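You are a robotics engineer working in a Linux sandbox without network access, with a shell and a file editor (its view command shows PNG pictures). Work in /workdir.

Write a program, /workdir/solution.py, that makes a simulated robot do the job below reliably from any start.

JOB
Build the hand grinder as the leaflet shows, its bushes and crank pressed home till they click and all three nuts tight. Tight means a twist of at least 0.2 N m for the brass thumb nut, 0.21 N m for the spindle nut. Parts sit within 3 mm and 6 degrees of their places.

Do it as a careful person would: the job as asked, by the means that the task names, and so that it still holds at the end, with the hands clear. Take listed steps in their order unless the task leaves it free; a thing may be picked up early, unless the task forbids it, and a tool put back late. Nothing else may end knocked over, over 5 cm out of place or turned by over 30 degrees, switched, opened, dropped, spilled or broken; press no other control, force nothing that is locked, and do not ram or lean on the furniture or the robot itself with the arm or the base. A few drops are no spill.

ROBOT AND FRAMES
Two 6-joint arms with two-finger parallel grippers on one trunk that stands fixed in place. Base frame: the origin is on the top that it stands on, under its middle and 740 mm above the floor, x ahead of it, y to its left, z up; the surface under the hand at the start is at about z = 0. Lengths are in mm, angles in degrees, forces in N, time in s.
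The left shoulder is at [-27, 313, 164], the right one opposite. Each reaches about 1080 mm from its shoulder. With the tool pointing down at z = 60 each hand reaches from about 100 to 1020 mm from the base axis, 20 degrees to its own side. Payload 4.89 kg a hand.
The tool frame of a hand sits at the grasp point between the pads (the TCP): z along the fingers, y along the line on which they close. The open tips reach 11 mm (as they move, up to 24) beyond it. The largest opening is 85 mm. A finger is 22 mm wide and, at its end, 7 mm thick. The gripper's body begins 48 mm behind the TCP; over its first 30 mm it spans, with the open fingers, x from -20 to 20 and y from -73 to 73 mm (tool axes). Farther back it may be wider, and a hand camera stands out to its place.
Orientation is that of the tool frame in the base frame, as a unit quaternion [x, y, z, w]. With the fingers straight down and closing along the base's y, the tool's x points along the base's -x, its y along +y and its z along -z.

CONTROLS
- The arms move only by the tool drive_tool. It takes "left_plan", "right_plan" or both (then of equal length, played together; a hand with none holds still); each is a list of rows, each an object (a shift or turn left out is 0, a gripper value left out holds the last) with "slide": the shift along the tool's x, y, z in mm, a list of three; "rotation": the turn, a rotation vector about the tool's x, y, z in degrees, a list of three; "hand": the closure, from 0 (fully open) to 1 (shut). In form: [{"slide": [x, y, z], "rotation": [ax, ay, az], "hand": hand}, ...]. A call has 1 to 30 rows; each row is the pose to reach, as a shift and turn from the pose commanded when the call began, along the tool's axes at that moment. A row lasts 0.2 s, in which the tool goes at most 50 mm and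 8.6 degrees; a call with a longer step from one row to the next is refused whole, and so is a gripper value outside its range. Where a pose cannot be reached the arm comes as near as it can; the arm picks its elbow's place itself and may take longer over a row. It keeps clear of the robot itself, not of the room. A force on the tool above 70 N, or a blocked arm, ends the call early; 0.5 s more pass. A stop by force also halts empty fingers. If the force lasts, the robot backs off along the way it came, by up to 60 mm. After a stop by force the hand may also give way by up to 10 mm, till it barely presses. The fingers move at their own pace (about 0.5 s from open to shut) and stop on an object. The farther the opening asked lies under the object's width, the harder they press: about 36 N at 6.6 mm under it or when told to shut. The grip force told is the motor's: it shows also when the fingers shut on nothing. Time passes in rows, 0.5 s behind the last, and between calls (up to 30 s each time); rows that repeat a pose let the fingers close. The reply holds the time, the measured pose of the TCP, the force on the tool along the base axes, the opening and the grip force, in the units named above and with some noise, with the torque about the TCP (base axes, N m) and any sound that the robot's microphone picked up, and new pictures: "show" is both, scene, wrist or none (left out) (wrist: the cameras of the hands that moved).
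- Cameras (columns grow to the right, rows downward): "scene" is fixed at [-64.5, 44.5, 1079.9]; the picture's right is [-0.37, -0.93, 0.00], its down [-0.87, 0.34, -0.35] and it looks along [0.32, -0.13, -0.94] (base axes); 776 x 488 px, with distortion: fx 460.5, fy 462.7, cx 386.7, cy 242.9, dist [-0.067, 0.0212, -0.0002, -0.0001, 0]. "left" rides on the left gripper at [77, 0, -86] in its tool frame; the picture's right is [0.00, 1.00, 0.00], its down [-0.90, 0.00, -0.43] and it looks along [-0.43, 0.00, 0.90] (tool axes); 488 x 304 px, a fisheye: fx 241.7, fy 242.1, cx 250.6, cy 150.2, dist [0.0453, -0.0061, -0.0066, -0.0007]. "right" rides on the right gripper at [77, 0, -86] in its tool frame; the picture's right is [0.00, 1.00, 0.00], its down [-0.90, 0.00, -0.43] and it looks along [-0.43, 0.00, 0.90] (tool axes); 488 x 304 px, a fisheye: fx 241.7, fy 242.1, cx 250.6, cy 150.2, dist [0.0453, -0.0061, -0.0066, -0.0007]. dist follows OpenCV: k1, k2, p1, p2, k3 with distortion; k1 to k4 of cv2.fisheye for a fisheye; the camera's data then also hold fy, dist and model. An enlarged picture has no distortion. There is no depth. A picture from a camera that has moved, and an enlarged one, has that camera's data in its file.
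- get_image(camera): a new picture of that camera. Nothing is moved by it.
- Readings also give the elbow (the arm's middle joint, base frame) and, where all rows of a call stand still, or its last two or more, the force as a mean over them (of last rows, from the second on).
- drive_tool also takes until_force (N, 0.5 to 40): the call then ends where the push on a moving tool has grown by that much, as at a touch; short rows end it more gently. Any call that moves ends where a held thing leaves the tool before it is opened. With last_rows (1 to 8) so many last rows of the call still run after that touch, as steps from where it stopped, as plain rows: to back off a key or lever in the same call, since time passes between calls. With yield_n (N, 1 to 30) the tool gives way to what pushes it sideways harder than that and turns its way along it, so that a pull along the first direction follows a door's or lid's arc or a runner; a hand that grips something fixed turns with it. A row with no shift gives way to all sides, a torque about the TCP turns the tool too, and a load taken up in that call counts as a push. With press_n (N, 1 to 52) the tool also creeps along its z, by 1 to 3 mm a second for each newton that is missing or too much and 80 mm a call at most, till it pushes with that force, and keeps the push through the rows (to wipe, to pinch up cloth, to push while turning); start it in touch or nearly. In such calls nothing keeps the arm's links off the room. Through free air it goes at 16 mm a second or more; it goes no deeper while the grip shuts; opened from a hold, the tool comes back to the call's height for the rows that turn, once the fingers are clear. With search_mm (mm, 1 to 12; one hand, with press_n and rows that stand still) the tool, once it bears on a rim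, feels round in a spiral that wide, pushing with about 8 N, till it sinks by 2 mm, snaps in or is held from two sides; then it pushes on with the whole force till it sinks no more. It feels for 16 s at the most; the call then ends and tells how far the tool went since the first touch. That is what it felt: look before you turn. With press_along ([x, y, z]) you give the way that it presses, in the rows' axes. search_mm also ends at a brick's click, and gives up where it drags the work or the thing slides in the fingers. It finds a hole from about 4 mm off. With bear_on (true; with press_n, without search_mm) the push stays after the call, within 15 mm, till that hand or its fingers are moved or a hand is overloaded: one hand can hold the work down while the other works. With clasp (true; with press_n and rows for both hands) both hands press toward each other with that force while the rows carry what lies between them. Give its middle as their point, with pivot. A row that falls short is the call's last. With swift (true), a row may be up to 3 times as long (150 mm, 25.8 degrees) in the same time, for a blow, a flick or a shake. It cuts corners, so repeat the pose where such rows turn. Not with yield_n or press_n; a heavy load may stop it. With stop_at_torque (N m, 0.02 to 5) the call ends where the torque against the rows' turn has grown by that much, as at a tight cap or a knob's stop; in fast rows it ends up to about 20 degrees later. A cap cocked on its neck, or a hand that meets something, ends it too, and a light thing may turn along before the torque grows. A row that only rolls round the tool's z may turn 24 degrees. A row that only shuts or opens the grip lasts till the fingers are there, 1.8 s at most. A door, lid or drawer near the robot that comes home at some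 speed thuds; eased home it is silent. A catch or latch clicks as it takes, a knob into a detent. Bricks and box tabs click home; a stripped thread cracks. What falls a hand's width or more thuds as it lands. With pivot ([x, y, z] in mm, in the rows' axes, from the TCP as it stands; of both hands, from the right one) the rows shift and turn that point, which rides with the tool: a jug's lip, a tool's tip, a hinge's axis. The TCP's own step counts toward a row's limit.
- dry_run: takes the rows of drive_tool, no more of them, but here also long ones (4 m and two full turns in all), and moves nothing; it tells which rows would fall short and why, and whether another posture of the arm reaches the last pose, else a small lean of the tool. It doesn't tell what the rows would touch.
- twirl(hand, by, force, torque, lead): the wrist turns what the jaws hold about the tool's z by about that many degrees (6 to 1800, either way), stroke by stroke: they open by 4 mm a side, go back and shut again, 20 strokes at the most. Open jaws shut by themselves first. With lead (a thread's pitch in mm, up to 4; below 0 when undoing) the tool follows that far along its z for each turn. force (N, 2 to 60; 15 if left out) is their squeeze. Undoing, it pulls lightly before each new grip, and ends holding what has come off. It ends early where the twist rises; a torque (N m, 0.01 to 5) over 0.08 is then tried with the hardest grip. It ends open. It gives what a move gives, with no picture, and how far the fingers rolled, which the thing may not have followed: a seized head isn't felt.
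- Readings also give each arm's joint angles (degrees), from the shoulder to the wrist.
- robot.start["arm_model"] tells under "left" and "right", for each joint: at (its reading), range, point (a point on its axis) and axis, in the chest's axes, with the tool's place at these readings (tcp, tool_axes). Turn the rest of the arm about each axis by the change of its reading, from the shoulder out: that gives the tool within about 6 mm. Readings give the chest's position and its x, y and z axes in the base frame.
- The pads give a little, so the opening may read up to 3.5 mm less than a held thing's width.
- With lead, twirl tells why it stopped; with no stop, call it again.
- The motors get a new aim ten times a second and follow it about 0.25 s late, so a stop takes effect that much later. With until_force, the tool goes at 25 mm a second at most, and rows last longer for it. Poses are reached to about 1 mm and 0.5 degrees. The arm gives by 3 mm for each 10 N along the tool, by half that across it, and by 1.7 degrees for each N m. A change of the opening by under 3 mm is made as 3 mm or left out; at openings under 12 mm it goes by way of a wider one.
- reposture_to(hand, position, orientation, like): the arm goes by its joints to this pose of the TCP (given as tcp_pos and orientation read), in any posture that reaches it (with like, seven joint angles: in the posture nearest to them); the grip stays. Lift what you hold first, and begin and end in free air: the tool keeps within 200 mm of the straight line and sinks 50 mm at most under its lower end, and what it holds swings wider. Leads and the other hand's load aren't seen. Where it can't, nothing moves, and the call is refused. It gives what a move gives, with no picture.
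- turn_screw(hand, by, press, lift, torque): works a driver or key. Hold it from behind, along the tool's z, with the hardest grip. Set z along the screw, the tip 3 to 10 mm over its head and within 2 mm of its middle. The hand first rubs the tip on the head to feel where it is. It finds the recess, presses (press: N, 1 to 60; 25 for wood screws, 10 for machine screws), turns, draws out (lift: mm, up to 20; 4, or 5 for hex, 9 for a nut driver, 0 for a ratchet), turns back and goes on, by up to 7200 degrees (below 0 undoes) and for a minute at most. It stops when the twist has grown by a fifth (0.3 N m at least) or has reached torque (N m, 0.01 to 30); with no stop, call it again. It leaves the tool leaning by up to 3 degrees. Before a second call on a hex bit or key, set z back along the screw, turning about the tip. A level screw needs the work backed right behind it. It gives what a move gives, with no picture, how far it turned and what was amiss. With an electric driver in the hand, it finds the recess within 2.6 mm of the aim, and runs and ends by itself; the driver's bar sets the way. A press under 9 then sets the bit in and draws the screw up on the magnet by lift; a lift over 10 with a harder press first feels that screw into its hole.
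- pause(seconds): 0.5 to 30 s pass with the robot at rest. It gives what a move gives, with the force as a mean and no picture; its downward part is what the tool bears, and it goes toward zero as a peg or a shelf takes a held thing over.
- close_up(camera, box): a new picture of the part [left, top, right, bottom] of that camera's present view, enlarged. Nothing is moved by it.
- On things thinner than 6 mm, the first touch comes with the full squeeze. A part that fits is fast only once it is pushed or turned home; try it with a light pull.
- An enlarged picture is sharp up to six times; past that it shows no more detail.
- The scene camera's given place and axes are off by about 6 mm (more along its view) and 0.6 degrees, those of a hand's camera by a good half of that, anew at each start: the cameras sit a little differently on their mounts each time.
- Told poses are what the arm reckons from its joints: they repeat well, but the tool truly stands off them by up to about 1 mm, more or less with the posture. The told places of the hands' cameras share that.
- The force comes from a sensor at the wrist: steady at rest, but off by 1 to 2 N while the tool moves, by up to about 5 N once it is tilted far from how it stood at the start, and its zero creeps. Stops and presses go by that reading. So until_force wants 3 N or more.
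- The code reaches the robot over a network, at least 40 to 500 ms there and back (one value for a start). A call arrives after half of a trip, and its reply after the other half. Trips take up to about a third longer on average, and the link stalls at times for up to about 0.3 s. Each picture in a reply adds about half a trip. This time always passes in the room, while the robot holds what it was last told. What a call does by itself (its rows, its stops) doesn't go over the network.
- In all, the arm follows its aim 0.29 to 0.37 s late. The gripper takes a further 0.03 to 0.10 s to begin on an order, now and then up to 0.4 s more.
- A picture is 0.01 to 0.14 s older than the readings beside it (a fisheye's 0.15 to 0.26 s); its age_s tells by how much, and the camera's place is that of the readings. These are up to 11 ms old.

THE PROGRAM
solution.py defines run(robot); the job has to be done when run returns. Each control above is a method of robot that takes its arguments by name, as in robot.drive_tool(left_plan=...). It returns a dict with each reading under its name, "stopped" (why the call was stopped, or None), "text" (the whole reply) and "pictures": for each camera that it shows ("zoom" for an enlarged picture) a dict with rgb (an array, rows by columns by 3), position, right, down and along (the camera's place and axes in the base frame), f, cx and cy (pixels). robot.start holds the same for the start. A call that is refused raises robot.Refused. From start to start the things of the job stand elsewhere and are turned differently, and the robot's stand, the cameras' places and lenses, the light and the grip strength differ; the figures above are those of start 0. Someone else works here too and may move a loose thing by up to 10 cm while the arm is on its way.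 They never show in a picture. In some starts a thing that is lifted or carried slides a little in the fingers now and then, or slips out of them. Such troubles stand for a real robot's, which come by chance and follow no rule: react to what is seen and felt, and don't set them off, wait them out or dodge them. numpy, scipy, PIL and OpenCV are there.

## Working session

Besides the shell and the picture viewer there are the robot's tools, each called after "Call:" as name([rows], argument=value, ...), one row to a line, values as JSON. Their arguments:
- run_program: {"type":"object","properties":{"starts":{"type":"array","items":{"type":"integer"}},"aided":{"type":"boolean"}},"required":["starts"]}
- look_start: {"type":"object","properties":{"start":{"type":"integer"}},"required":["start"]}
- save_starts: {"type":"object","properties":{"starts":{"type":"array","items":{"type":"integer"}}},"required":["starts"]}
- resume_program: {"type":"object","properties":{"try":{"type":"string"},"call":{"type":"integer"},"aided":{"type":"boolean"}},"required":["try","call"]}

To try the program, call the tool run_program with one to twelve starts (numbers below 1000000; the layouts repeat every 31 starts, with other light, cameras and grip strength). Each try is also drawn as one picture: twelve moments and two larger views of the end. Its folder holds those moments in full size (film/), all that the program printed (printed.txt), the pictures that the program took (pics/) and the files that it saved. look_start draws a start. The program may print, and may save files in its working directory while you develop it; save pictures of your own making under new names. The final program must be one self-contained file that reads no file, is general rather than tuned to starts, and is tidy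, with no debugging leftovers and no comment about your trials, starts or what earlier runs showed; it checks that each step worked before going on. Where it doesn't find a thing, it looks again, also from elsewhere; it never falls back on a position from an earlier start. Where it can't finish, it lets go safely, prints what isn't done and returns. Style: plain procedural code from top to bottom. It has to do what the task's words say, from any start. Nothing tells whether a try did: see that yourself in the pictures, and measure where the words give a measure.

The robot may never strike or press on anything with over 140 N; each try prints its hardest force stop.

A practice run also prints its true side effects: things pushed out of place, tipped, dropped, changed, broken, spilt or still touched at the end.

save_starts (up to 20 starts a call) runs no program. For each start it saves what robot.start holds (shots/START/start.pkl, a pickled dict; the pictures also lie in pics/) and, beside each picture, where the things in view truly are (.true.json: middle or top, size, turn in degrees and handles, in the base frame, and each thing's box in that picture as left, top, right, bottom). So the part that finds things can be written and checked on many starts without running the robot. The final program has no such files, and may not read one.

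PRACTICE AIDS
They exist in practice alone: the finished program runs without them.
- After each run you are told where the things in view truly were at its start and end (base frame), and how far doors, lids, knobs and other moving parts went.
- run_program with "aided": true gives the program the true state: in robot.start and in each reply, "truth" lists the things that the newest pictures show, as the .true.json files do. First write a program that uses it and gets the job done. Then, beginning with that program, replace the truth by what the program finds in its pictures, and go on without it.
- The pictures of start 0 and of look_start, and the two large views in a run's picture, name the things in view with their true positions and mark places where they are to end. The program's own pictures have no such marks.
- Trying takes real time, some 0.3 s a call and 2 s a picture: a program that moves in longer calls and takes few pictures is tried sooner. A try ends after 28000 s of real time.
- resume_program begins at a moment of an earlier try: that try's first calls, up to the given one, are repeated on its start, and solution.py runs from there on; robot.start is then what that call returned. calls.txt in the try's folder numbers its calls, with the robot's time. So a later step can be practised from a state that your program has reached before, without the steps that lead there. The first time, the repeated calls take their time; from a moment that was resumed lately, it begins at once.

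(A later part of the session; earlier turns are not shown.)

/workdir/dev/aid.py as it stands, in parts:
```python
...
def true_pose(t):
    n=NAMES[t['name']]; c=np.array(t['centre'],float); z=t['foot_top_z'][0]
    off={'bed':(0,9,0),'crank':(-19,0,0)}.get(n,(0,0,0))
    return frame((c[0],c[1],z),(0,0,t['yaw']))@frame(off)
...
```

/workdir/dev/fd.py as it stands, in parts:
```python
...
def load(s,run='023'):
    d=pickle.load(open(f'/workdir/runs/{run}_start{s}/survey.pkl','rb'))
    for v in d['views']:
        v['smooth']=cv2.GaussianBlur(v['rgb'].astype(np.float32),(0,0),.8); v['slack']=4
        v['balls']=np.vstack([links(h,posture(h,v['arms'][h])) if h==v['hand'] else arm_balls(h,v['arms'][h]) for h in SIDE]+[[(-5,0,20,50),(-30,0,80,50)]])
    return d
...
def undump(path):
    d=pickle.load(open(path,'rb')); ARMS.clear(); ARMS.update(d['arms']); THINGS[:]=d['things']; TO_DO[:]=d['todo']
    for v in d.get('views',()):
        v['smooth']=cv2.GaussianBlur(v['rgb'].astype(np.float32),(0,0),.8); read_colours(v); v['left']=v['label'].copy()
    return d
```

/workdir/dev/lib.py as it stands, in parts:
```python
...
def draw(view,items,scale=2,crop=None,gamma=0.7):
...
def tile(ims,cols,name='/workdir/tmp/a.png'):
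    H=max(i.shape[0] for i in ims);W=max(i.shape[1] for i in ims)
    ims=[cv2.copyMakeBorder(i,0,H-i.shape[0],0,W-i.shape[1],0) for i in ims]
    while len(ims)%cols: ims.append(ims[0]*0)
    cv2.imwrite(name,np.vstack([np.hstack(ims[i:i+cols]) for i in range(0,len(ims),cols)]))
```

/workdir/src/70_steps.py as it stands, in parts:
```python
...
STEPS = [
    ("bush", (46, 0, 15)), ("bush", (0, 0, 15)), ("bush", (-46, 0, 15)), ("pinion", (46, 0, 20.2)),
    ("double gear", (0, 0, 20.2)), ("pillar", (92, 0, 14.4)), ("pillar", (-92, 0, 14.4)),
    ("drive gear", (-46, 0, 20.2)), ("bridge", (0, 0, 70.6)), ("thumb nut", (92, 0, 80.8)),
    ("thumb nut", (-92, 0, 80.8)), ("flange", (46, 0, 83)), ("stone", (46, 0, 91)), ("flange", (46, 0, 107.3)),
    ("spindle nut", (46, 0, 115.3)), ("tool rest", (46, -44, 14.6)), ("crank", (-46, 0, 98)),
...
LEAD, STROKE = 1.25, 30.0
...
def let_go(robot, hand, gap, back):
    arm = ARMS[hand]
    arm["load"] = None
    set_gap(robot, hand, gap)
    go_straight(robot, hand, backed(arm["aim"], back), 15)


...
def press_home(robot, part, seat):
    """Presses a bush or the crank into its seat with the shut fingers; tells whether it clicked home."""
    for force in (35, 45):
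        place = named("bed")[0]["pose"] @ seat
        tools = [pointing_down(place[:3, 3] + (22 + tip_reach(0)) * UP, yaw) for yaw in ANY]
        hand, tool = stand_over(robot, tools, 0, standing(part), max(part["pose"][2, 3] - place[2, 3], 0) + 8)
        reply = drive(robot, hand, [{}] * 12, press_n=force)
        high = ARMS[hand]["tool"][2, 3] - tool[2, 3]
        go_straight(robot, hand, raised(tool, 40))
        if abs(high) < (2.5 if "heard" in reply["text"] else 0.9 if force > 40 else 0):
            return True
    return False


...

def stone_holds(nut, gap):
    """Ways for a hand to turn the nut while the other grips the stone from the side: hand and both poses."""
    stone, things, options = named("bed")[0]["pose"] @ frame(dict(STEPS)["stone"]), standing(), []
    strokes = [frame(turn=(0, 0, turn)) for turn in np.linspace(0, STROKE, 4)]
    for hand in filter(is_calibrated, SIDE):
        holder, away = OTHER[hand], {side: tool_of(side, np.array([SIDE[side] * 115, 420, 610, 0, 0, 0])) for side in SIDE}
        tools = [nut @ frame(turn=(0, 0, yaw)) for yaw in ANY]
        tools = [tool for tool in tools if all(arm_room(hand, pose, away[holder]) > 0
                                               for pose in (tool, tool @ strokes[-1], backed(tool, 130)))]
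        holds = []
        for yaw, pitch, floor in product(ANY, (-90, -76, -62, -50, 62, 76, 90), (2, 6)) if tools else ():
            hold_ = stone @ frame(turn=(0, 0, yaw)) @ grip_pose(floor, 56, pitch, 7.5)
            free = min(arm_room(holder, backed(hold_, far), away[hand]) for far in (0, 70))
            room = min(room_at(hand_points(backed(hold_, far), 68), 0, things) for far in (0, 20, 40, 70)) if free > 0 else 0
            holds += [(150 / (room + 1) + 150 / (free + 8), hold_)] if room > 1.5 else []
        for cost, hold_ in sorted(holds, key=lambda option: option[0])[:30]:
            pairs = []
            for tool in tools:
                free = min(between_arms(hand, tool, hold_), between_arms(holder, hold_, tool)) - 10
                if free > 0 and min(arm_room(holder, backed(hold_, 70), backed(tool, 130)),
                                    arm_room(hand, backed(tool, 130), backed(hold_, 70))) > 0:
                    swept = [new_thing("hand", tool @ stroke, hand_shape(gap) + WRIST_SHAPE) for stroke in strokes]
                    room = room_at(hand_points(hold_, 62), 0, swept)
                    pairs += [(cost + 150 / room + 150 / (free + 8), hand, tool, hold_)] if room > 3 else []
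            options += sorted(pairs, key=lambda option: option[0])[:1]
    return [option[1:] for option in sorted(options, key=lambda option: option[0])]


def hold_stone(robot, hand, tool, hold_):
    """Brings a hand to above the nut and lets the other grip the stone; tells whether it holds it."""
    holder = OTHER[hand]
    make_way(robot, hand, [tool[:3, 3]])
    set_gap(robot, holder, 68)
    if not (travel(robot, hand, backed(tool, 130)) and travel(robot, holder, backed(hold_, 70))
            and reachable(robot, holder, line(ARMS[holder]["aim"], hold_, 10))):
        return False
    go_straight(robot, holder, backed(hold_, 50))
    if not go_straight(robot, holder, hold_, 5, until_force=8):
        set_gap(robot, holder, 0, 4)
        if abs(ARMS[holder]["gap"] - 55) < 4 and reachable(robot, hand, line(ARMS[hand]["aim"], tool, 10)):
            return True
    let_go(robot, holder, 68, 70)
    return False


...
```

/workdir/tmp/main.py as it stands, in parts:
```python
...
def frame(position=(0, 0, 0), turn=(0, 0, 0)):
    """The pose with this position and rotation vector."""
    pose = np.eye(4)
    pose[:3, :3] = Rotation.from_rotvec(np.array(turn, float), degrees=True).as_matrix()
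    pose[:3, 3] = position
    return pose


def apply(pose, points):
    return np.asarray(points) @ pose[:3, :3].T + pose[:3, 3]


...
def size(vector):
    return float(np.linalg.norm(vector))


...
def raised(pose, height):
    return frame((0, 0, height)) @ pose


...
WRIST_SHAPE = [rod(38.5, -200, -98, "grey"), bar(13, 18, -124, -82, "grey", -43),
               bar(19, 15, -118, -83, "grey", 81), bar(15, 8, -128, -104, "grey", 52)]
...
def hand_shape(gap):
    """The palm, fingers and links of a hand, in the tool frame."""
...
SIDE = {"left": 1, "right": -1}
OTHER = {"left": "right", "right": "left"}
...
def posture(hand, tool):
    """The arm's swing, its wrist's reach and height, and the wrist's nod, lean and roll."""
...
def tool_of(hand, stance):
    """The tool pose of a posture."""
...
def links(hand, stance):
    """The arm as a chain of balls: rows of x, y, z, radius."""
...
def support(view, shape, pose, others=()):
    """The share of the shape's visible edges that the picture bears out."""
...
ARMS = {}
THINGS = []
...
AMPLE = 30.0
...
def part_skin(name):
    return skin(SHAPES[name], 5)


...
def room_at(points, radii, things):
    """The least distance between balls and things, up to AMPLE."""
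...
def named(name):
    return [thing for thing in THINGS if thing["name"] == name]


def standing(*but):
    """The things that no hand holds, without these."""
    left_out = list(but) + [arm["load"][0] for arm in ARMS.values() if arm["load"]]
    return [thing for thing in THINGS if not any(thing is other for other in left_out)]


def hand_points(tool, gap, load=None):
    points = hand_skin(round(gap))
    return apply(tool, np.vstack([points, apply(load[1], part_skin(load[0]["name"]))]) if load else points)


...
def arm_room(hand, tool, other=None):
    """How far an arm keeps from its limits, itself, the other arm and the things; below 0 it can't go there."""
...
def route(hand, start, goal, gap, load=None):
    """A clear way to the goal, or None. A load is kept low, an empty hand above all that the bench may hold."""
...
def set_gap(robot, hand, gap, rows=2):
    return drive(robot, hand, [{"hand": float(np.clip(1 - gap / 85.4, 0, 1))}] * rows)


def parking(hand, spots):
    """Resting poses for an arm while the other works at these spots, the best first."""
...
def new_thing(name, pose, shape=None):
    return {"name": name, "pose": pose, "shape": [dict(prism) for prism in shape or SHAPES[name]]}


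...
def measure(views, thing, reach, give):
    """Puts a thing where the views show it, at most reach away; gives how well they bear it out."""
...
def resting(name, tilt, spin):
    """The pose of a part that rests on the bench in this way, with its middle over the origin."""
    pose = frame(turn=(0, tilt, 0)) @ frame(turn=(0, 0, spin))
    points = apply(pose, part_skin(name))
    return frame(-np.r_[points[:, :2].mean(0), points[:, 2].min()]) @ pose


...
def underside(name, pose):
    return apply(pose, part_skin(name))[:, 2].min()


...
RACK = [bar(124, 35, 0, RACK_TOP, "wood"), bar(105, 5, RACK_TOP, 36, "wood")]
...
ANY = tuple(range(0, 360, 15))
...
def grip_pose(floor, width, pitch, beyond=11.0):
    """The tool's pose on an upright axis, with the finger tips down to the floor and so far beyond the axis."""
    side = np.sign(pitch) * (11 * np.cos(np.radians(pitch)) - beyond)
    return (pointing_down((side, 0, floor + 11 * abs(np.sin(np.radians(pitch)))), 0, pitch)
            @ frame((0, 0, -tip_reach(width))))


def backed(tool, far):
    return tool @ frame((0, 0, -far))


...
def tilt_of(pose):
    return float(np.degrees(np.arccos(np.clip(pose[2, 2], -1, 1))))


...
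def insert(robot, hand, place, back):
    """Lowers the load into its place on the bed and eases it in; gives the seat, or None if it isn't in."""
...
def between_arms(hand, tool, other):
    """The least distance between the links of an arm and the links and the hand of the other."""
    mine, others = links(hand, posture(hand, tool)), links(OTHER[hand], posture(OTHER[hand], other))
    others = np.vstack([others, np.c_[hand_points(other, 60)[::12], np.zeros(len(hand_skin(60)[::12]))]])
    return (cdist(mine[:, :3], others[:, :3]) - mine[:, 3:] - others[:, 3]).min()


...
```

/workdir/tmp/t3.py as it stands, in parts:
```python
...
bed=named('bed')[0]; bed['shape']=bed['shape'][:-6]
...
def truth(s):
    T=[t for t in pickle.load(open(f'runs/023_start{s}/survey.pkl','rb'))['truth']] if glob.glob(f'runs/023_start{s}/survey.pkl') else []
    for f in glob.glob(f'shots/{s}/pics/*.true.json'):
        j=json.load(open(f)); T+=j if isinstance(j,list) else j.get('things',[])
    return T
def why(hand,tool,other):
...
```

```bash
cd /workdir; cat > tmp/t4.py <<'EOF'
import sys; sys.path.insert(0,'dev'); sys.path.insert(0,'tmp')
from t3 import *
t=[t for t in truth(2) if t['name']=='grinder bed'][0]
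bed['pose']=true_pose(t); dy=bed['pose'][1,3]-by0
THINGS[:]=[bed]
stone=bed['pose']@frame((46,0,91)); things=standing()
away={side: tool_of(side, np.array([SIDE[side] * 115, 420, 610, 0, 0, 0])) for side in SIDE}
nut=bed['pose']@frame((46,0,115.3))@grip_pose(8,30.6,0)
tools=[nut@frame(turn=(0,0,y)) for y in ANY]
print([why('right',t,away['left']) for t in tools])
print([why('right',backed(t,130),away['left']) for t in tools])
for yaw in (-30,-15,15,30):
  for p in(-62,-50):
    h=stone@frame(turn=(0,0,yaw))@grip_pose(6,56,p,7.5)
    print(yaw,p,why('left',h,away['right']),why('left',backed(h,70),away['right']),min(room_at(hand_points(backed(h,f),68),0,things) for f in(0,20,40,70)),[(round(between_arms('right',t,h)),round(between_arms('left',h,t)),why('left',backed(h,70),backed(t,130))) for t in tools[::4]])
    print(np.round(links('left',posture('left',h))[[-12,-7,-4,-1]]).tolist())
print(np.round(links('right',posture('right',tools[0]))[[3,10,18,23,32,37,40,-1]]).tolist())
EOF
python tmp/t4.py
```

```text
[('wall', array([460., -30.,   0.])), ('leaflet', array([308.,  81., 132.])), ('leaflet', array([404.,  83., 132.])), ('rack', array([116., 290.,   0.])), ('rack', array([ 140., -270.,    0.]))]
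['ok', 'ok', 'ok', 'ok', 'ok', 'ok', 'ok', 'ok', 'ok', 'ok', 'roll', 'roll', 'ok', 'ok', 'ok', 'ok', 'ok', 'ok', 'ok', 'ok', 'ok', 'ok', 'ok', 'ok']
['ok', 'ok', 'ok', 'ok', 'ok', 'ok', 'ok', 'ok', 'ok', 'ok', 'roll', 'roll', 'ok', 'ok', 'ok', 'ok', 'ok', 'ok', 'ok', 'ok', 'ok', 'ok', 'ok', 'ok']
-30 -62 stretch ok 6.035606569936746 [(81, 64, 'ok'), (81, 59, 'ok'), (81, 65, 'ok'), (81, 81, 'ok'), (81, 81, 'ok'), (81, 66, 'ok')]
[[499.0, -269.0, 161.0, 44.0], [386.0, -341.0, 161.0, 42.0], [427.0, -405.0, 230.0, 42.0], [403.0, -453.0, 202.0, 42.0]]
-30 -50 stretch ok 6.189545215924483 [(69, 40, 'ok'), (69, 32, 'ok'), (69, 42, 'ok'), (69, 60, 'ok'), (69, 61, 'ok'), (69, 41, 'ok')]
[[479.0, -279.0, 220.0, 44.0], [364.0, -348.0, 220.0, 42.0], [414.0, -431.0, 274.0, 42.0], [393.0, -472.0, 235.0, 42.0]]
-15 -62 other other 3.8256761152811123 [(38, 38, 'ok'), (38, 38, 'ok'), (38, 38, 'ok'), (38, 38, 'ok'), (38, 38, 'ok'), (38, 38, 'ok')]
[[458.0, -268.0, 148.0, 44.0], [342.0, -335.0, 148.0, 42.0], [371.0, -385.0, 230.0, 42.0], [360.0, -437.0, 202.0, 42.0]]
-15 -50 other other 6.189545215924454 [(32, 31, 'ok'), (32, 32, 'ok'), (32, 32, 'ok'), (32, 32, 'ok'), (32, 32, 'ok'), (32, 32, 'ok')]
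[[447.0, -284.0, 207.0, 44.0], [329.0, -348.0, 207.0, 42.0], [365.0, -414.0, 274.0, 42.0], [355.0, -459.0, 235.0, 42.0]]
15 -62 other other 3.8256761152809986 [(-62, -62, 'other'), (-62, -62, 'other'), (-62, -62, 'other'), (-62, -62, 'other'), (-62, -62, 'other'), (-62, -62, 'other')]
[[358.0, -297.0, 141.0, 44.0], [235.0, -348.0, 141.0, 42.0], [253.0, -392.0, 230.0, 42.0], [269.0, -442.0, 202.0, 42.0]]
15 -50 other other 6.189545215924454 [(-50, -50, 'other'), (-50, -50, 'other'), (-50, -50, 'other'), (-50, -50, 'other'), (-50, -50, 'other'), (-50, -50, 'other')]
[[361.0, -308.0, 197.0, 44.0], [237.0, -359.0, 197.0, 42.0], [262.0, -419.0, 274.0, 42.0], [276.0, -463.0, 235.0, 42.0]]
30 -62 other other 6.035606569936746 [(-73, -73, 'other'), (-73, -73, 'other'), (-73, -73, 'other'), (-73, -73, 'other'), (-73, -73, 'other'), (-73, -73, 'other')]
[[310.0, -329.0, 142.0, 44.0], [183.0, -372.0, 142.0, 42.0], [199.0, -417.0, 230.0, 42.0], [228.0, -462.0, 202.0, 42.0]]
30 -50 other other 6.189545215924447 [(-56, -56, 'other'), (-56, -56, 'other'), (-56, -56, 'other'), (-56, -56, 'other'), (-56, -56, 'other'), (-56, -56, 'other')]
[[320.0, -336.0, 198.0, 44.0], [193.0, -380.0, 198.0, 42.0], [214.0, -442.0, 274.0, 42.0], [239.0, -480.0, 235.0, 42.0]]
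[[60.0, -420.0, 164.0, 62.0], [180.0, -351.0, 164.0, 56.0], [101.0, -214.0, 559.0, 56.0], [-19.0, -283.0, 559.0, 44.0], [157.0, -590.0, 389.0, 44.0], [274.0, -523.0, 389.0, 42.0], [323.0, -609.0, 389.0, 42.0], [323.0, -609.0, 329.0, 42.0]]
```

```bash
cd /workdir; python - <<'EOF'
p='src/70_steps.py'; s=open(p).read()
a=s.index('def stone_holds('); b=s.index('def hold_stone(')
new='''def stone_holds(nut, gap):
    """Ways for a hand to turn the nut while the other grips the stone from the side: hand and both poses."""
    stone, things, options = named("bed")[0]["pose"] @ frame(dict(STEPS)["stone"]), standing(), []
    strokes = [frame(turn=(0, 0, turn)) for turn in np.linspace(0, STROKE, 4)]
    for hand in filter(is_calibrated, SIDE):
        holder, away, holds = OTHER[hand], parking(OTHER[hand], [stone[:3, 3]])[0], []
        tools = [tool for tool in (nut @ frame(turn=(0, 0, yaw)) for yaw in ANY)
                 if min(arm_room(hand, pose, away) for pose in (tool, tool @ strokes[-1], backed(tool, 130))) > 0]
        for yaw, pitch in product(range(0, 360, 8), (-76, -62, -55, 76, 90)) if tools else ():
            side = stone @ frame(turn=(0, 0, yaw)) @ grip_pose(6, 56, pitch, 7.5)
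            free = min(arm_room(holder, backed(side, far), backed(nut, 200)) for far in (0, 70))
            room = min(room_at(hand_points(backed(side, far), 68), 0, things) for far in (0, 20, 40, 70)) if free > 0 else 0
            holds += [(150 / (room + 1) + 150 / (free + 8), side)] if room > 1.5 else []
        for cost, side in sorted(holds, key=lambda option: option[0])[:20]:
            pairs = []
            for tool in tools:
                free = min(between_arms(hand, tool, side), between_arms(holder, side, tool), AMPLE + 10) - 10
                if free > 0 and min(arm_room(holder, backed(side, 70), backed(tool, 130)),
                                    arm_room(hand, backed(tool, 130), backed(side, 70))) > 0:
                    swept = [new_thing("hand", tool @ stroke, hand_shape(gap) + WRIST_SHAPE) for stroke in strokes]
                    room = room_at(hand_points(side, 62), 0, swept)
                    pairs += [(cost + 150 / room + 150 / (free + 8), hand, tool, side)] if room > 3 else []
            options += sorted(pairs, key=lambda option: option[0])[:1]
    return [option[1:] for option in sorted(options, key=lambda option: option[0])]


'''
s=s[:a]+new+s[b:]
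s=s.replace('hold_)','side)').replace('hold_,','side,').replace('hold_ in','side in')
open(p,'w').write(s)
EOF
grep -n "hold_\b" src/70_steps.py
cat > tmp/t2.py <<'EOF'
import sys; sys.path.insert(0,'dev'); sys.path.insert(0,'tmp')
from t3 import *
import lib
for s in map(int,sys.argv[1:]):
    t=[t for t in truth(s) if t['name']=='grinder bed'][0]
    out=[]
    for extra in ((0,180) if s!=2 else (0,45,90,180,-90,-45)):
        bed['pose']=true_pose(t)@frame(turn=(0,0,extra)); dy=bed['pose'][1,3]-by0
        THINGS[:]=[bed]+[{**k,'pose':frame((0,dy,0))@k['pose'],'shape':RACK if k['name']=='rack' else k['shape']} for k in keep]
        for k in THINGS[1:]: k.pop('ball',None)
        for h in SIDE: ARMS[h]['aim']=tool_of(h,np.array([SIDE[h]*45,360,610,0,0,0]))
        t0=time.time()
        o=stone_holds(bed['pose']@frame((46,0,115.3))@grip_pose(8,30.6,0),38.6); dt=time.time()-t0
        rs=''
        for h,tool,side in o[:5]:
            ARMS[h]['aim']=backed(tool,130); hh=OTHER[h]; ARMS[hh]['aim']=parking(hh,[tool[:3,3]])[0]
            rs+=f" {h[0]}{(180-tilt_of(side))*np.sign(side[2,0]):.0f}"+('+' if route(hh,ARMS[hh]['aim'],backed(side,70),68) else '-')
        out.append(f"{len(o)}:{rs} {dt:.0f}s")
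    print(s,t['centre'][:2],out,flush=True)
EOF
(python tmp/t2.py 2 13 19 1 0 3 4 5  > tmp/o1.txt 2>&1 & python tmp/t2.py 6 7 8 9 10 11 12 15 17 > tmp/o2.txt 2>&1; wait); tail -qn +2 tmp/o1.txt tmp/o2.txt
```

```text
2 [312.0, -564.0] ['1: r-62+ 1s', '3: r-62+ r-62+ r-62+ 3s', '7: r-76+ r-62+ r76+ r-62+ r-62+ 5s', '7: r-76+ r-62+ r-62+ r-62+ r-62+ 5s', '4: r-76+ r-62+ r-62+ r76+ 2s', '2: r-62+ r-62+ 1s']
13 [193.0, -187.0] ['7: r-62+ r-62+ r-62+ r-62+ r-62+ 10s', '15: r-62+ r-62+ r-62+ l-62+ r-62+ 15s']
19 [190.0, 18.0] ['17: l-62+ l-62+ r-62+ r-62+ l-62+ 15s', '23: l-76+ r76+ r76+ l76+ l76+ 16s']
1 [168.0, -128.0] ['17: r76+ l76+ l76+ l76+ l76+ 16s', '13: r-76+ l90+ r-62+ r-62+ r-62+ 16s']
0 [183.0, -56.0] ['19: l76+ l76+ l76+ l76+ l76+ 18s', '17: r90+ r-76+ r76+ r76+ r-62+ 17s']
3 [287.0, -31.0] ['20: l-76+ r-76+ l76+ r76+ r76+ 17s', '18: l-76+ l-76+ l76+ l76+ l76+ 18s']
4 [205.0, -48.0] ['24: l90+ r-76+ l-76+ r-76+ l76+ 16s', '18: l-76+ l76+ r76+ l76+ l76+ 17s']
5 [174.0, 181.0] ['11: l76+ l-62+ l-62+ l-62+ l-62+ 13s', '7: l-62+ l-62+ l-62+ l-62+ l-62+ 8s']
6 [317.0, 73.0] ['17: l-76+ l-76+ r-76+ l76+ l76+ 18s', '19: r-76+ r-76+ r76+ r76+ r76+ 16s']
7 [246.0, 105.0] ['20: l-76+ l76+ l76+ r76+ r-62+ 16s', '19: r76+ r76+ r76+ r76+ l-62+ 17s']
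8 [257.0, -15.0] ['15: l-76+ r-76+ l76+ l76+ l76+ 16s', '18: r76+ r-62+ r-62+ r-62+ l-62+ 17s']
9 [282.0, -39.0] ['19: l-76+ l-76+ l76+ l76+ l76+ 19s', '19: r-76+ r-76+ r76+ r76+ l-62+ 18s']
10 [251.0, -68.0] ['20: l-76+ l76+ l76+ l76+ l76+ 18s', '22: r-76+ r-76+ r76+ r76+ l-62+ 18s']
11 [187.0, 93.0] ['23: r90+ l-76+ r76+ r76+ l76+ 16s', '19: l-76+ l76+ r76+ r76+ r76+ 17s']
12 [290.0, 29.0] ['21: r-76+ r-76+ r-76+ r76+ r76+ 16s', '21: l-76+ l-76+ l76+ l76+ l76+ 16s']
15 [292.0, 139.0] ['13: l76+ l-62+ l-62+ l-62+ r-62+ 14s', '16: r76+ r76+ r76+ r76+ r76+ 14s']
17 [304.0, -36.0] ['18: l76+ l76+ l76+ l76+ l76+ 15s', '19: r-76+ r-76+ l-76+ r76+ l-62+ 16s']
```

```bash
cd /workdir; python - <<'EOF'
p='src/70_steps.py'; s=open(p).read()
s=s.replace('def stone_holds(nut, gap):','def stone_holds(nut, gap, step):').replace('product(range(0, 360, 8), (-76, -62, -55, 76, 90))','product(range(0, 360, step), (-76, -69, -62, -55, 76, 90))')
old=s[s.index('    place = named("bed")[0]["pose"] @ seat\n    for hand, tool, side in stone_holds'):s.index('        set_gap(robot, hand, gap)\n        if hold_stone')]
s=s.replace(old,'''    place = named("bed")[0]["pose"] @ seat
    nut = raised(place, max(part["pose"][2, 3] - place[2, 3], 0)) @ grip
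    for hand, tool, side in (option for step in (10, 3) for option in stone_holds(nut, gap, step)[:5]):
''')
open(p,'w').write(s)
EOF
ls runs/034_start4/*.pkl | tr '\n' ' ' | sed 's#runs/034_start4/##g' | cut -c1-1500; echo; grep -n "DROP" runs/034_start*/log.txt runs/033*/log.txt | cut -c1-200; grep -n -A22 "DROP thumb" runs/034_start4/log.txt | cut -c1-260 | head -50
```

```text
c127.pkl c158.pkl c191.pkl c223.pkl c254.pkl c309.pkl c434.pkl c467.pkl c521.pkl c579.pkl c95.pkl end.pkl i102.pkl i1041.pkl i1123.pkl i1208.pkl i1289.pkl i133.pkl i1372.pkl i1455.pkl i165.pkl i201.pkl i230.pkl i262.pkl i289.pkl i317.pkl i414.pkl i443.pkl i476.pkl i501.pkl i528.pkl i537.pkl i588.pkl i615.pkl i702.pkl i784.pkl i869.pkl i959.pkl m1005.pkl m1010.pkl m1017.pkl m1022.pkl m1029.pkl m1041.pkl m1064.pkl m1069.pkl m1076.pkl m1081.pkl m1088.pkl m1093.pkl m1100.pkl m1105.pkl m1112.pkl m1123.pkl m1142.pkl m1147.pkl m1154.pkl m1162.pkl m1169.pkl m1174.pkl m1185.pkl m1190.pkl m1197.pkl m1208.pkl m121.pkl m1230.pkl m1235.pkl m1242.pkl m1247.pkl m1254.pkl m1259.pkl m1266.pkl m1271.pkl m1278.pkl m1289.pkl m1309.pkl m1314.pkl m1321.pkl m1329.pkl m1336.pkl m1341.pkl m1348.pkl m1353.pkl m1360.pkl m1372.pkl m1395.pkl m1400.pkl m1407.pkl m1412.pkl m1419.pkl m1424.pkl m1431.pkl m1436.pkl m1443.pkl m1455.pkl m1476.pkl m1481.pkl m1488.pkl m1497.pkl m1504.pkl m1509.pkl m1516.pkl m152.pkl m1521.pkl m1528.pkl m185.pkl m222.pkl m253.pkl m317.pkl m466.pkl m520.pkl m578.pkl m639.pkl m644.pkl m651.pkl m660.pkl m667.pkl m672.pkl m679.pkl m684.pkl m691.pkl m702.pkl m724.pkl m729.pkl m736.pkl m741.pkl m748.pkl m753.pkl m760.pkl m765.pkl m772.pkl m784.pkl m804.pkl m809.pkl m826.pkl m838.pkl m845.pkl m850.pkl m857.pkl m869.pkl m893.pkl m898.pkl m905.pkl m910.pkl m917.pkl m922.pkl m935.pkl m940.pkl m947.pkl m959.pkl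 m978.pkl m983.pkl m990.pkl m998.pkl r1057.pkl r1135.pkl r114.pkl r1223.pkl r1301.

runs/034_start12/log.txt:503:[751 2443s]  DROP spindle nut(280.7,74.8,139.0 t0.9 y46)s0.10 low 139 from bed 46 
runs/034_start3/log.txt:505:[770 2395s]  DROP spindle nut(295.3,15.4,138.8 t0.9 y40)s0.20 low 139 from bed 46 
runs/034_start4/log.txt:131:[274 421s]  DROP pillar(301.1,-78.0,22.0 t0.2 y46)s0.74 low 22 from bed 110 
runs/034_start4/log.txt:218:[486 739s]  DROP bridge(459.7,-195.9,23.4 t0.1 y93)s0.81 low 23 from bed 304 
runs/034_start4/log.txt:300:[600 1060s]  DROP thumb nut(563.1,-450.9,146.9 t0.3 y-2)s0.92 low 147 from bed 552 
runs/033_start1/log.txt:49:[155 273s]  DROP bush(161.4,134.8,22.0 t0.5 y-16)s0.93 low 22 from bed 254 
runs/033_start1/log.txt:168:[363 616s]  DROP pillar(446.5,-352.5,46.6 t0.0 y-0)s0.71 low 47 from bed 366 
runs/033_start1/log.txt:223:[451 764s]  DROP bridge(381.1,-161.6,43.3 t0.3 y-100)s0.89 low 43 from bed 221 
300:[600 1060s]  DROP thumb nut(563.1,-450.9,146.9 t0.3 y-2)s0.92 low 147 from bed 552 
301-[602 1063s]   restock([563, -451, 154] 130) 
302-[608 1070s]    take_stock(2views [563, -451, 154] 150) -> [thumb nut(517.9,-477.7,0.0 t0.0 y0)s0.95]   
303-[608 1070s]   restock -> [thumb nut(517.9,-477.7,0.0 t0.0 y0)s0.95]   
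304-[609 1070s]  recover -> None [('spacer pillar', [215.0, 45.0, 43.0], 180), ('brass thumb nut', [518.0, -477.0, 7.0], 180)]  
305-[609 1070s]  inspect(thumb nut(517.9,-477.7,0.0 t0.0 y0)s0.95) 
306-[615 1076s]    measure(2views thumb nut(517.9,-477.7,0.0 t0.0 y0)s0.95 2 [6]) -> 0.74 (517.3,-477.4,-2.4 t0.0 y0)  
307-[615 1076s]   confirm(2views thumb nut(517.9,-477.7,0.0 t0.0 y0)s0.95) -> True thumb nut(517.3,-477.4,-2.4 t0.0 y0)s0.96 true[518.0, -477.0, 7.0] tilt180 yaw43.0 z[0.0, 14.0]  
308-[615 1076s]  inspect -> thumb nut(517.3,-477.4,-2.4 t0.0 y0)s0.96   
309-[615 1076s]  plan_move(thumb nut(517.3,-477.4,-2.4 t0.0 y0)s0.96 [24] 29 []) -> plan[right c57 w26.6 b32 pitch0 tool(517.3,-477.4,25.6 t180.0 y109)]  cpu4 
310-[620 1089s]   measure(1views thumb nut(517.3,-477.4,-2.4 t0.0 y0)s0.96 3 [6]) -> 0.77 (517.8,-477.1,-2.4 t0.0 y-0)  
311-[623 1094s]  take(thumb nut(517.3,-477.4,-2.4 t0.0 y0)s0.96 plan[right c57 w26.6 b32 pitch0 tool(517.3,-477.4,25.6 t180.0 y109)]) -> True gap 26.9  
312-[624 1095s]  insert(right [-92 0 80.80] 32) 
313-[625 1095s]    DRY  row 9 (row 9: the arm would meet the robot's body; short by 5.0 mm and 1.0 degrees; another posture of the arm reaches th 
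314-[626 1095s]    DRY  row 8 (row 8: the arm would meet the robot's body; short by 6.0 mm and 1.0 degrees; another posture of the arm reaches th  !1 travels failed, first r(177.7,-135.9,138.0 t179.8 y-143)
315-[632 1113s]   refit_load(right) -> True moved [ 0.4 -0.2  0. ] turned [ 0.   1.6 -0. ] gap 26.9 (176.7,-137.0,109.3 t1.7 y138) true[177.0, -136.0, 119.0] tilt180 yaw-179.0 z[112.0, 126.0]   !2 travels failed, first r(177.8,-135.8,138.0 t179.8 y-128)
316-[633 1113s]   measure(1views bed(196.1,-45.8,0.0 t0.0 y78)s0.93 0 [6]) -> 0.81 (196.1,-45.5,-0.3 t0.0 y78)  
317-[636 1118s]    drive_tool right {'until_force': 4} p=[177.3, -136.3, 107.1] F=[0.4, 1.6, 0.6] T=[-0.23, 0.04, 0.0] gap=26.9 ["stopped in row 6 (right hand): the force on the tool changed by as much as was asked; the commanded pose now lies on the row's lin
318-[636 1118s]   sink(right (177.3,-135.7,108.9 t178.5 y-113) 4) -> -1.84   
319-[636 1118s]  insert -> (-92.0,0.0,80.8 t0.0 y60)  cpu9 
320-[639 1121s]    measure(1views bed(196.1,-45.5,0.0 t0.0 y78)s0.93 0 [6]) -> 0.77 (196.1,-45.8,-0.3 t0.0 y78)  
321-[639 1121s]    measure(1views thumb nut(177.1,-135.8,78.2 t0.0 y138)s0.96 0 [6]) -> 0.89 (177.4,-136.0,78.0 t0.1 y138)  
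322-[639 1121s]    measure(1views thumb nut(177.1,-135.8,87.2 t0.0 y138)s0.96 0 [6]) -> 0.51 (177.4,-135.9,87.6 t0.0 y138)  
```

```bash
cd /workdir; cat > tmp/t5.py <<'EOF'
import sys; sys.path.insert(0,'dev')
from fd import *
import lib,glob
ims=[]
for f in sorted(glob.glob('runs/03[34]_start*/i*.pkl')):
    d=pickle.load(open(f,'rb'))
    if 'nut' not in d['thing']['name'] or d['thing']['pose'][2,3]>60: continue
    d=undump(f); p=d['thing']; out=[]
    mid=apply(p['pose'],part_skin(p['name']).mean(0)); z=0 if p['pose'][2,3]<10 else 22
    for t in (0,180):
        p['pose']=frame((*mid[:2],z))@resting(p['name'],t,0)
        a=measure(d['views'],p,3,(4,4,0.05,.01,.01,.01)); s=[support(v,p['shape'],p['pose']) for v in d['views']]
        out.append(f"t{t} {np.round(s,2)} z{underside(p['name'],p['pose']):.1f}")
        if '615' in f or len(ims)<4: ims+=[draw(v,[(p['shape'],p['pose'],[])],3,300) for v in d['views'][:2]]
    print(f[5:],p['name'],out,[round(np.degrees(np.arccos((v['pose'][2,3]-mid[2])/size(v['pose'][:3,3]-mid)))) for v in d['views']])
tile(ims,4)
EOF
python tmp/t5.py
```

```text
033_start1/i495.pkl thumb nut ['t0 [0.9  0.88] z0.0', 't180 [0.47 0.32] z0.0'] [14, 44]
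033_start1/i540.pkl thumb nut ['t0 [0.84 0.78] z0.0', 't180 [0.49 0.37] z0.0'] [15, 42]
033_start1/i572.pkl thumb nut ['t0 [0.9  0.75] z0.0', 't180 [0.43 0.28] z-0.0'] [3, 42]
033_start12/i378.pkl thumb nut ['t0 [0.88 0.88] z0.0', 't180 [0.47 0.33] z0.0'] [19, 16]
033_start12/i437.pkl thumb nut ['t0 [0.89 0.86] z0.0', 't180 [0.47 0.28] z-0.0'] [19, 42]
034_start12/i1081.pkl spindle nut ['t0 [0.48 0.37] z0.0', 't180 [0.43 0.38] z0.0'] [13, 45]
034_start12/i394.pkl thumb nut ['t0 [0.87 0.88] z-0.0', 't180 [0.47 0.36] z0.0'] [19, 16]
034_start12/i437.pkl thumb nut ['t0 [0.87 0.85] z0.0', 't180 [0.43 0.33] z0.0'] [16, 19]
034_start12/i636.pkl spindle nut ['t0 [0.88 0.88] z0.0', 't180 [0.49 0.4 ] z0.0'] [16, 44]
034_start12/i872.pkl spindle nut ['t0 [0.38 0.31] z22.0', 't180 [0.41 0.31] z22.0'] [3, 44]
034_start12/i987.pkl spindle nut ['t0 [0.27 0.29] z0.0', 't180 [0.27 0.29] z0.0'] [13, 45]
034_start3/i386.pkl thumb nut ['t0 [0.61 0.72] z-0.0', 't180 [0.48 0.32] z0.0'] [1, 42]
034_start3/i432.pkl thumb nut ['t0 [0.9  0.86] z-0.0', 't180 [0.42 0.24] z0.0'] [15, 42]
034_start3/i442.pkl thumb nut ['t0 [0.08 0.06] z0.0', 't180 [0.09 0.08] z-0.0'] [16, 42]
034_start3/i457.pkl thumb nut ['t0 [0.92 0.78] z0.0', 't180 [0.39 0.34] z-0.0'] [2, 44]
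034_start3/i656.pkl spindle nut ['t0 [0.76 0.8 ] z-0.0', 't180 [0.37 0.39] z0.0'] [16, 18]
034_start3/i889.pkl spindle nut ['t0 [0.17 0.22] z22.0', 't180 [0.18 0.21] z22.0'] [13, 44]
034_start4/i528.pkl thumb nut ['t0 [0.91 0.83] z0.0', 't180 [0.43 0.25] z0.0'] [15, 44]
034_start4/i537.pkl thumb nut ['t0 [0.92 0.84] z0.0', 't180 [0.38 0.3 ] z-0.0'] [2, 43]
034_start4/i588.pkl thumb nut ['t0 [0.94] z-0.0', 't180 [0.45] z0.0'] [14]
034_start4/i615.pkl thumb nut ['t0 [0.68 0.24] z-0.0', 't180 [0.52 0.49] z0.1'] [44, 15]
034_start8/i453.pkl thumb nut ['t0 [0.9  0.87] z0.0', 't180 [0.51 0.35] z0.0'] [17, 44]
034_start8/i499.pkl thumb nut ['t0 [0.61 0.8 ] z0.0', 't180 [0.42 0.26] z0.0'] [11, 43]
034_start8/i689.pkl spindle nut ['t0 [0.78 0.7 ] z-0.0', 't180 [0.47 0.34] z0.0'] [20, 16]
```

View /workdir/tmp/a.png

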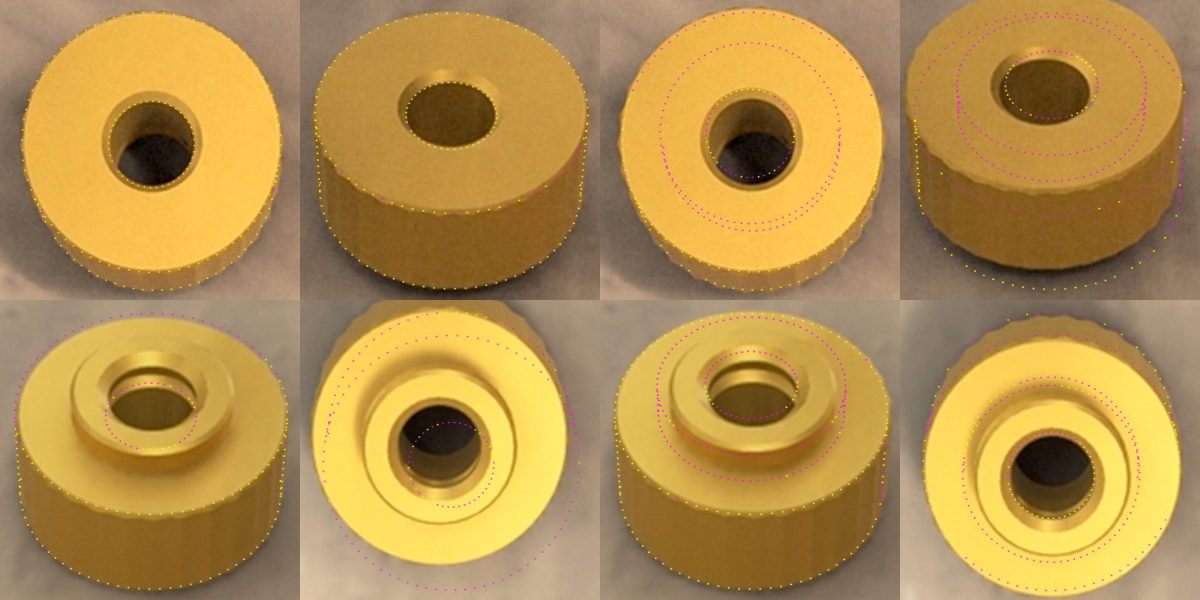

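```bash
cd /workdir; cat > tmp/t6.py <<'EOF'
import sys; sys.path.insert(0,'dev')
from fd import *
d=undump('runs/034_start4/i615.pkl'); p=d['thing']; mid=apply(p['pose'],part_skin(p['name']).mean(0))
res=[]
for r in (7.4,7.6,7.8,8.0):
  for h in (2.6,3.0,3.4):
    for b in (0,0.4,0.8):
        p['shape']=[rod(r,0,h,'yellow'),rod(13.2,h,14,'yellow'),rod(4.4,b,13.3,'bore')]
        p['pose']=frame((*mid[:2],0))@resting(p['name'],180,0)
        measure(d['views'],p,3,(4,4,0.05,.01,.01,.01)); res.append((np.mean([support(v,p['shape'],p['pose']) for v in d['views']]).round(3),r,h,b))
print(sorted(res,reverse=True)[:8])
EOF
python tmp/t6.py; cat tmp/rests.py | head -30; grep -n "spindle nut" runs/034_start12/log.txt | sed -n '30,60p' | cut -c1-230
```

```text
[(np.float64(0.809), 8.0, 2.6, 0.4), (np.float64(0.808), 8.0, 2.6, 0.8), (np.float64(0.808), 7.8, 2.6, 0.4), (np.float64(0.803), 7.6, 2.6, 0.4), (np.float64(0.802), 7.8, 2.6, 0.8), (np.float64(0.802), 7.6, 2.6, 0.8), (np.float64(0.801), 8.0, 3.0, 0.8), (np.float64(0.796), 8.0, 3.0, 0.4)]
import sys; sys.path.insert(0,'/workdir/dev')
from aid import *
from scipy.spatial import ConvexHull
for name,shape in SHAPES.items():
    if name=='bed': continue
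    pts=[]
    for p in solids(shape):
        q=dict(p)
        if p['teeth']: q['half']=p['half']+1.8; q['corner']=p['corner']+1.8
        ring=outline(q,1)[0] if p['corner'] else p['at']+p['half']*np.array([(1,1),(1,-1),(-1,1),(-1,-1)])
        pts+= [at_height(ring,p['low']),at_height(ring,p['high'])]
    pts=np.vstack(pts)
    g=np.random.rand(200000,3)*(pts.max(0)-pts.min(0))+pts.min(0); m=g[distance(shape,g)<0].mean(0)
    h=ConvexHull(pts); n,o=h.equations[:,:3],h.equations[:,3]; hh=-(n@m+o); feet=m+n*hh[:,None]
    ok=(feet@n.T+o).max(1)<.05; out=[]
    for k in np.flatnonzero(ok):
        up=-n[k]; t=round(np.degrees(np.arccos(up[2]))); s=round(heading(up)) if name in('bridge','tool rest','crank') else 0
        if not any(abs(t-a)<4 and abs(wrap(s-b))<15 for a,b,_ in out): out.append((t,s,round(hh[k],1)))
    print(name,m.round(1),sorted(out))
for s in range(20):
    T={}
    import json
    for f in glob.glob(f'shots/{s}/pics/*.true.json'):
        j=json.load(open(f)); j=j if isinstance(j,list) else j.get('things',j)
        for t in j: T[(t['name'],tuple(t['centre']))]=t
    if s<10:
        for t in pickle.load(open(f'runs/023_start{s}/survey.pkl','rb'))['truth']: T[(t['name'],tuple(t['centre']))]=t
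    print(s,[(t['name'][:6],t['centre'][:2],round(min(size(np.array(t['centre'][:2])-foot(h)[:2]) for h in SIDE))) for t in T.values() if t['name'] in ('pinion spindle','grinder bed')], sorted(round(min(size(np.array(t['centre'][:2])-foot(h)[:2]) for h in SIDE)) for t in T.values() if t['name'] in NAMES)[:3], {t['name'] for t in T.values() if t['name'] not in NAMES})
454:[695 1873s]    height_over(left spindle nut(279.2,75.6,114.9 t0.0 y46)s0.90 (46.0,0.0,115.3 t0.0 y-45)) -> -0.42   
456:[702 1886s]    measure(1views spindle nut(279.8,75.7,114.9 t0.0 y46)s0.90 0 [6]) -> 0.82 (279.7,75.7,115.0 t0.0 y46)  
457:[702 1886s]    measure(1views spindle nut(279.8,75.7,119.3 t0.0 y46)s0.90 0 [6]) -> 0.82 (279.7,75.6,115.4 t0.0 y46)  
458:[702 1886s]    measure(1views spindle nut(279.8,75.7,127.4 t0.0 y46)s0.90 0 [6]) -> 0.44 (279.8,75.7,126.7 t0.1 y46)  
459:[703 1886s]   height_over(right spindle nut(279.4,75.5,114.9 t0.1 y46)s0.90 (46.0,0.0,115.3 t0.0 y-45)) -> -0.29   
469:[715 2150s]     measure(1views spindle nut(279.0,75.8,114.8 t0.0 y46)s0.90 0 [6]) -> 0.89 (279.1,75.8,114.6 t0.1 y46)  
470:[715 2150s]     measure(1views spindle nut(279.0,75.8,119.1 t0.0 y46)s0.90 0 [6]) -> 0.89 (279.1,75.9,115.1 t0.1 y46)  
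471:[715 2150s]     measure(1views spindle nut(279.0,75.8,127.5 t0.0 y46)s0.90 0 [6]) -> 0.46 (279.0,75.8,127.3 t0.1 y46)  
472:[716 2150s]    height_over(right spindle nut(279.7,75.7,115.0 t0.0 y46)s0.90 (46.0,0.0,115.3 t0.0 y-45)) -> -0.01   
474:[723 2161s]    measure(1views spindle nut(279.0,76.0,115.0 t0.0 y46)s0.90 0 [6]) -> 0.86 (279.2,76.1,115.3 t0.1 y46)  
475:[723 2161s]    measure(1views spindle nut(279.0,76.0,127.3 t0.0 y46)s0.90 0 [6]) -> 0.46 (279.1,76.1,127.5 t0.1 y46)  
476:[723 2161s]    measure(1views spindle nut(279.0,76.0,127.5 t0.0 y46)s0.90 0 [6]) -> 0.46 (279.1,76.1,127.5 t0.1 y46)  
477:[724 2161s]   height_over(left spindle nut(279.1,75.9,115.1 t0.1 y46)s0.90 (46.0,0.0,115.3 t0.0 y-45)) -> -0.06   
487:[736 2419s]     measure(1views spindle nut(279.4,75.8,114.3 t0.0 y46)s0.90 0 [6]) -> 0.81 (279.5,75.8,114.9 t0.1 y46)  
488:[736 2419s]     measure(1views spindle nut(279.4,75.8,119.9 t0.0 y46)s0.90 0 [6]) -> 0.78 (279.6,75.8,115.6 t0.1 y46)  
489:[736 2419s]     measure(1views spindle nut(279.4,75.8,127.4 t0.0 y46)s0.90 0 [6]) -> 0.40 (279.5,75.9,127.2 t0.1 y46)  
490:[737 2419s]    height_over(left spindle nut(279.2,76.1,115.3 t0.1 y46)s0.90 (46.0,0.0,115.3 t0.0 y-45)) -> -0.38   
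492:[737 2419s]  inspect(spindle nut(279.5,75.8,114.9 t0.1 y46)s0.90) 
493:[743 2427s]    measure(2views spindle nut(265.5,60.9,18.0 t98.6 y-90)s0.90 2 [6]) -> 0.00 (265.9,60.3,16.8 t99.7 y-87)  
494:[743 2427s]    measure(2views spindle nut(261.5,70.4,15.0 t180.0 y180)s0.90 2 [6]) -> 0.00 (261.1,71.3,15.0 t180.0 y-180)  
495:[743 2427s]    measure(2views spindle nut(279.5,74.6,114.9 t0.1 y46)s0.90 2 [6]) -> 0.75 (279.5,75.7,114.0 t0.8 y46)  
496:[743 2427s]   confirm(2views spindle nut(279.5,75.8,114.9 t0.1 y46)s0.90) -> True spindle nut(279.5,75.7,114.0 t0.8 y46)s0.10   
497:[743 2427s]  inspect -> spindle nut(279.5,75.7,114.0 t0.8 y46)s0.10   
498:[743 2427s]  plan_move(spindle nut(279.5,75.7,114.0 t0.8 y46)s0.10 [24] 27.70 [[right (200.2,-389.1,29.6 t155.0 y-173)]]) -> plan[left c62 w30.6 b32 pitch0 tool(279.7,75.9,141.2 t179.2 y140)]  cpu6 
499:[747 2437s]   measure(1views spindle nut(279.5,75.7,114.0 t0.8 y46)s0.10 3 [6]) -> 0.84 (280.1,75.4,114.0 t0.8 y46)  
500:[750 2441s]  take(spindle nut(279.5,75.7,114.0 t0.8 y46)s0.10 plan[left c62 w30.6 b32 pitch0 tool(279.7,75.9,141.2 t179.2 y140)]) -> True gap 30.0  
503:[751 2443s]  DROP spindle nut(280.7,74.8,139.0 t0.9 y46)s0.10 low 139 from bed 46 
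513:[865 2591s]    take_stock(24views [281, 75, 147] 920) -> [spindle nut(641.7,-438.6,14.9 t90.0 y-118)s0.50]   
514:[865 2591s]   restock -> [spindle nut(641.7,-438.6,14.9 t90.0 y-118)s0.50]  cpu10 
516:[866 2591s]  inspect(spindle nut(641.7,-438.6,14.9 t90.0 y-118)s0.50) 
517:[872 2600s]    measure(2views spindle nut(641.0,-437.3,16.1 t99.8 y80)s0.50 2 [6]) -> 0.37 (641.6,-436.9,15.9 t99.9 y80)  
```

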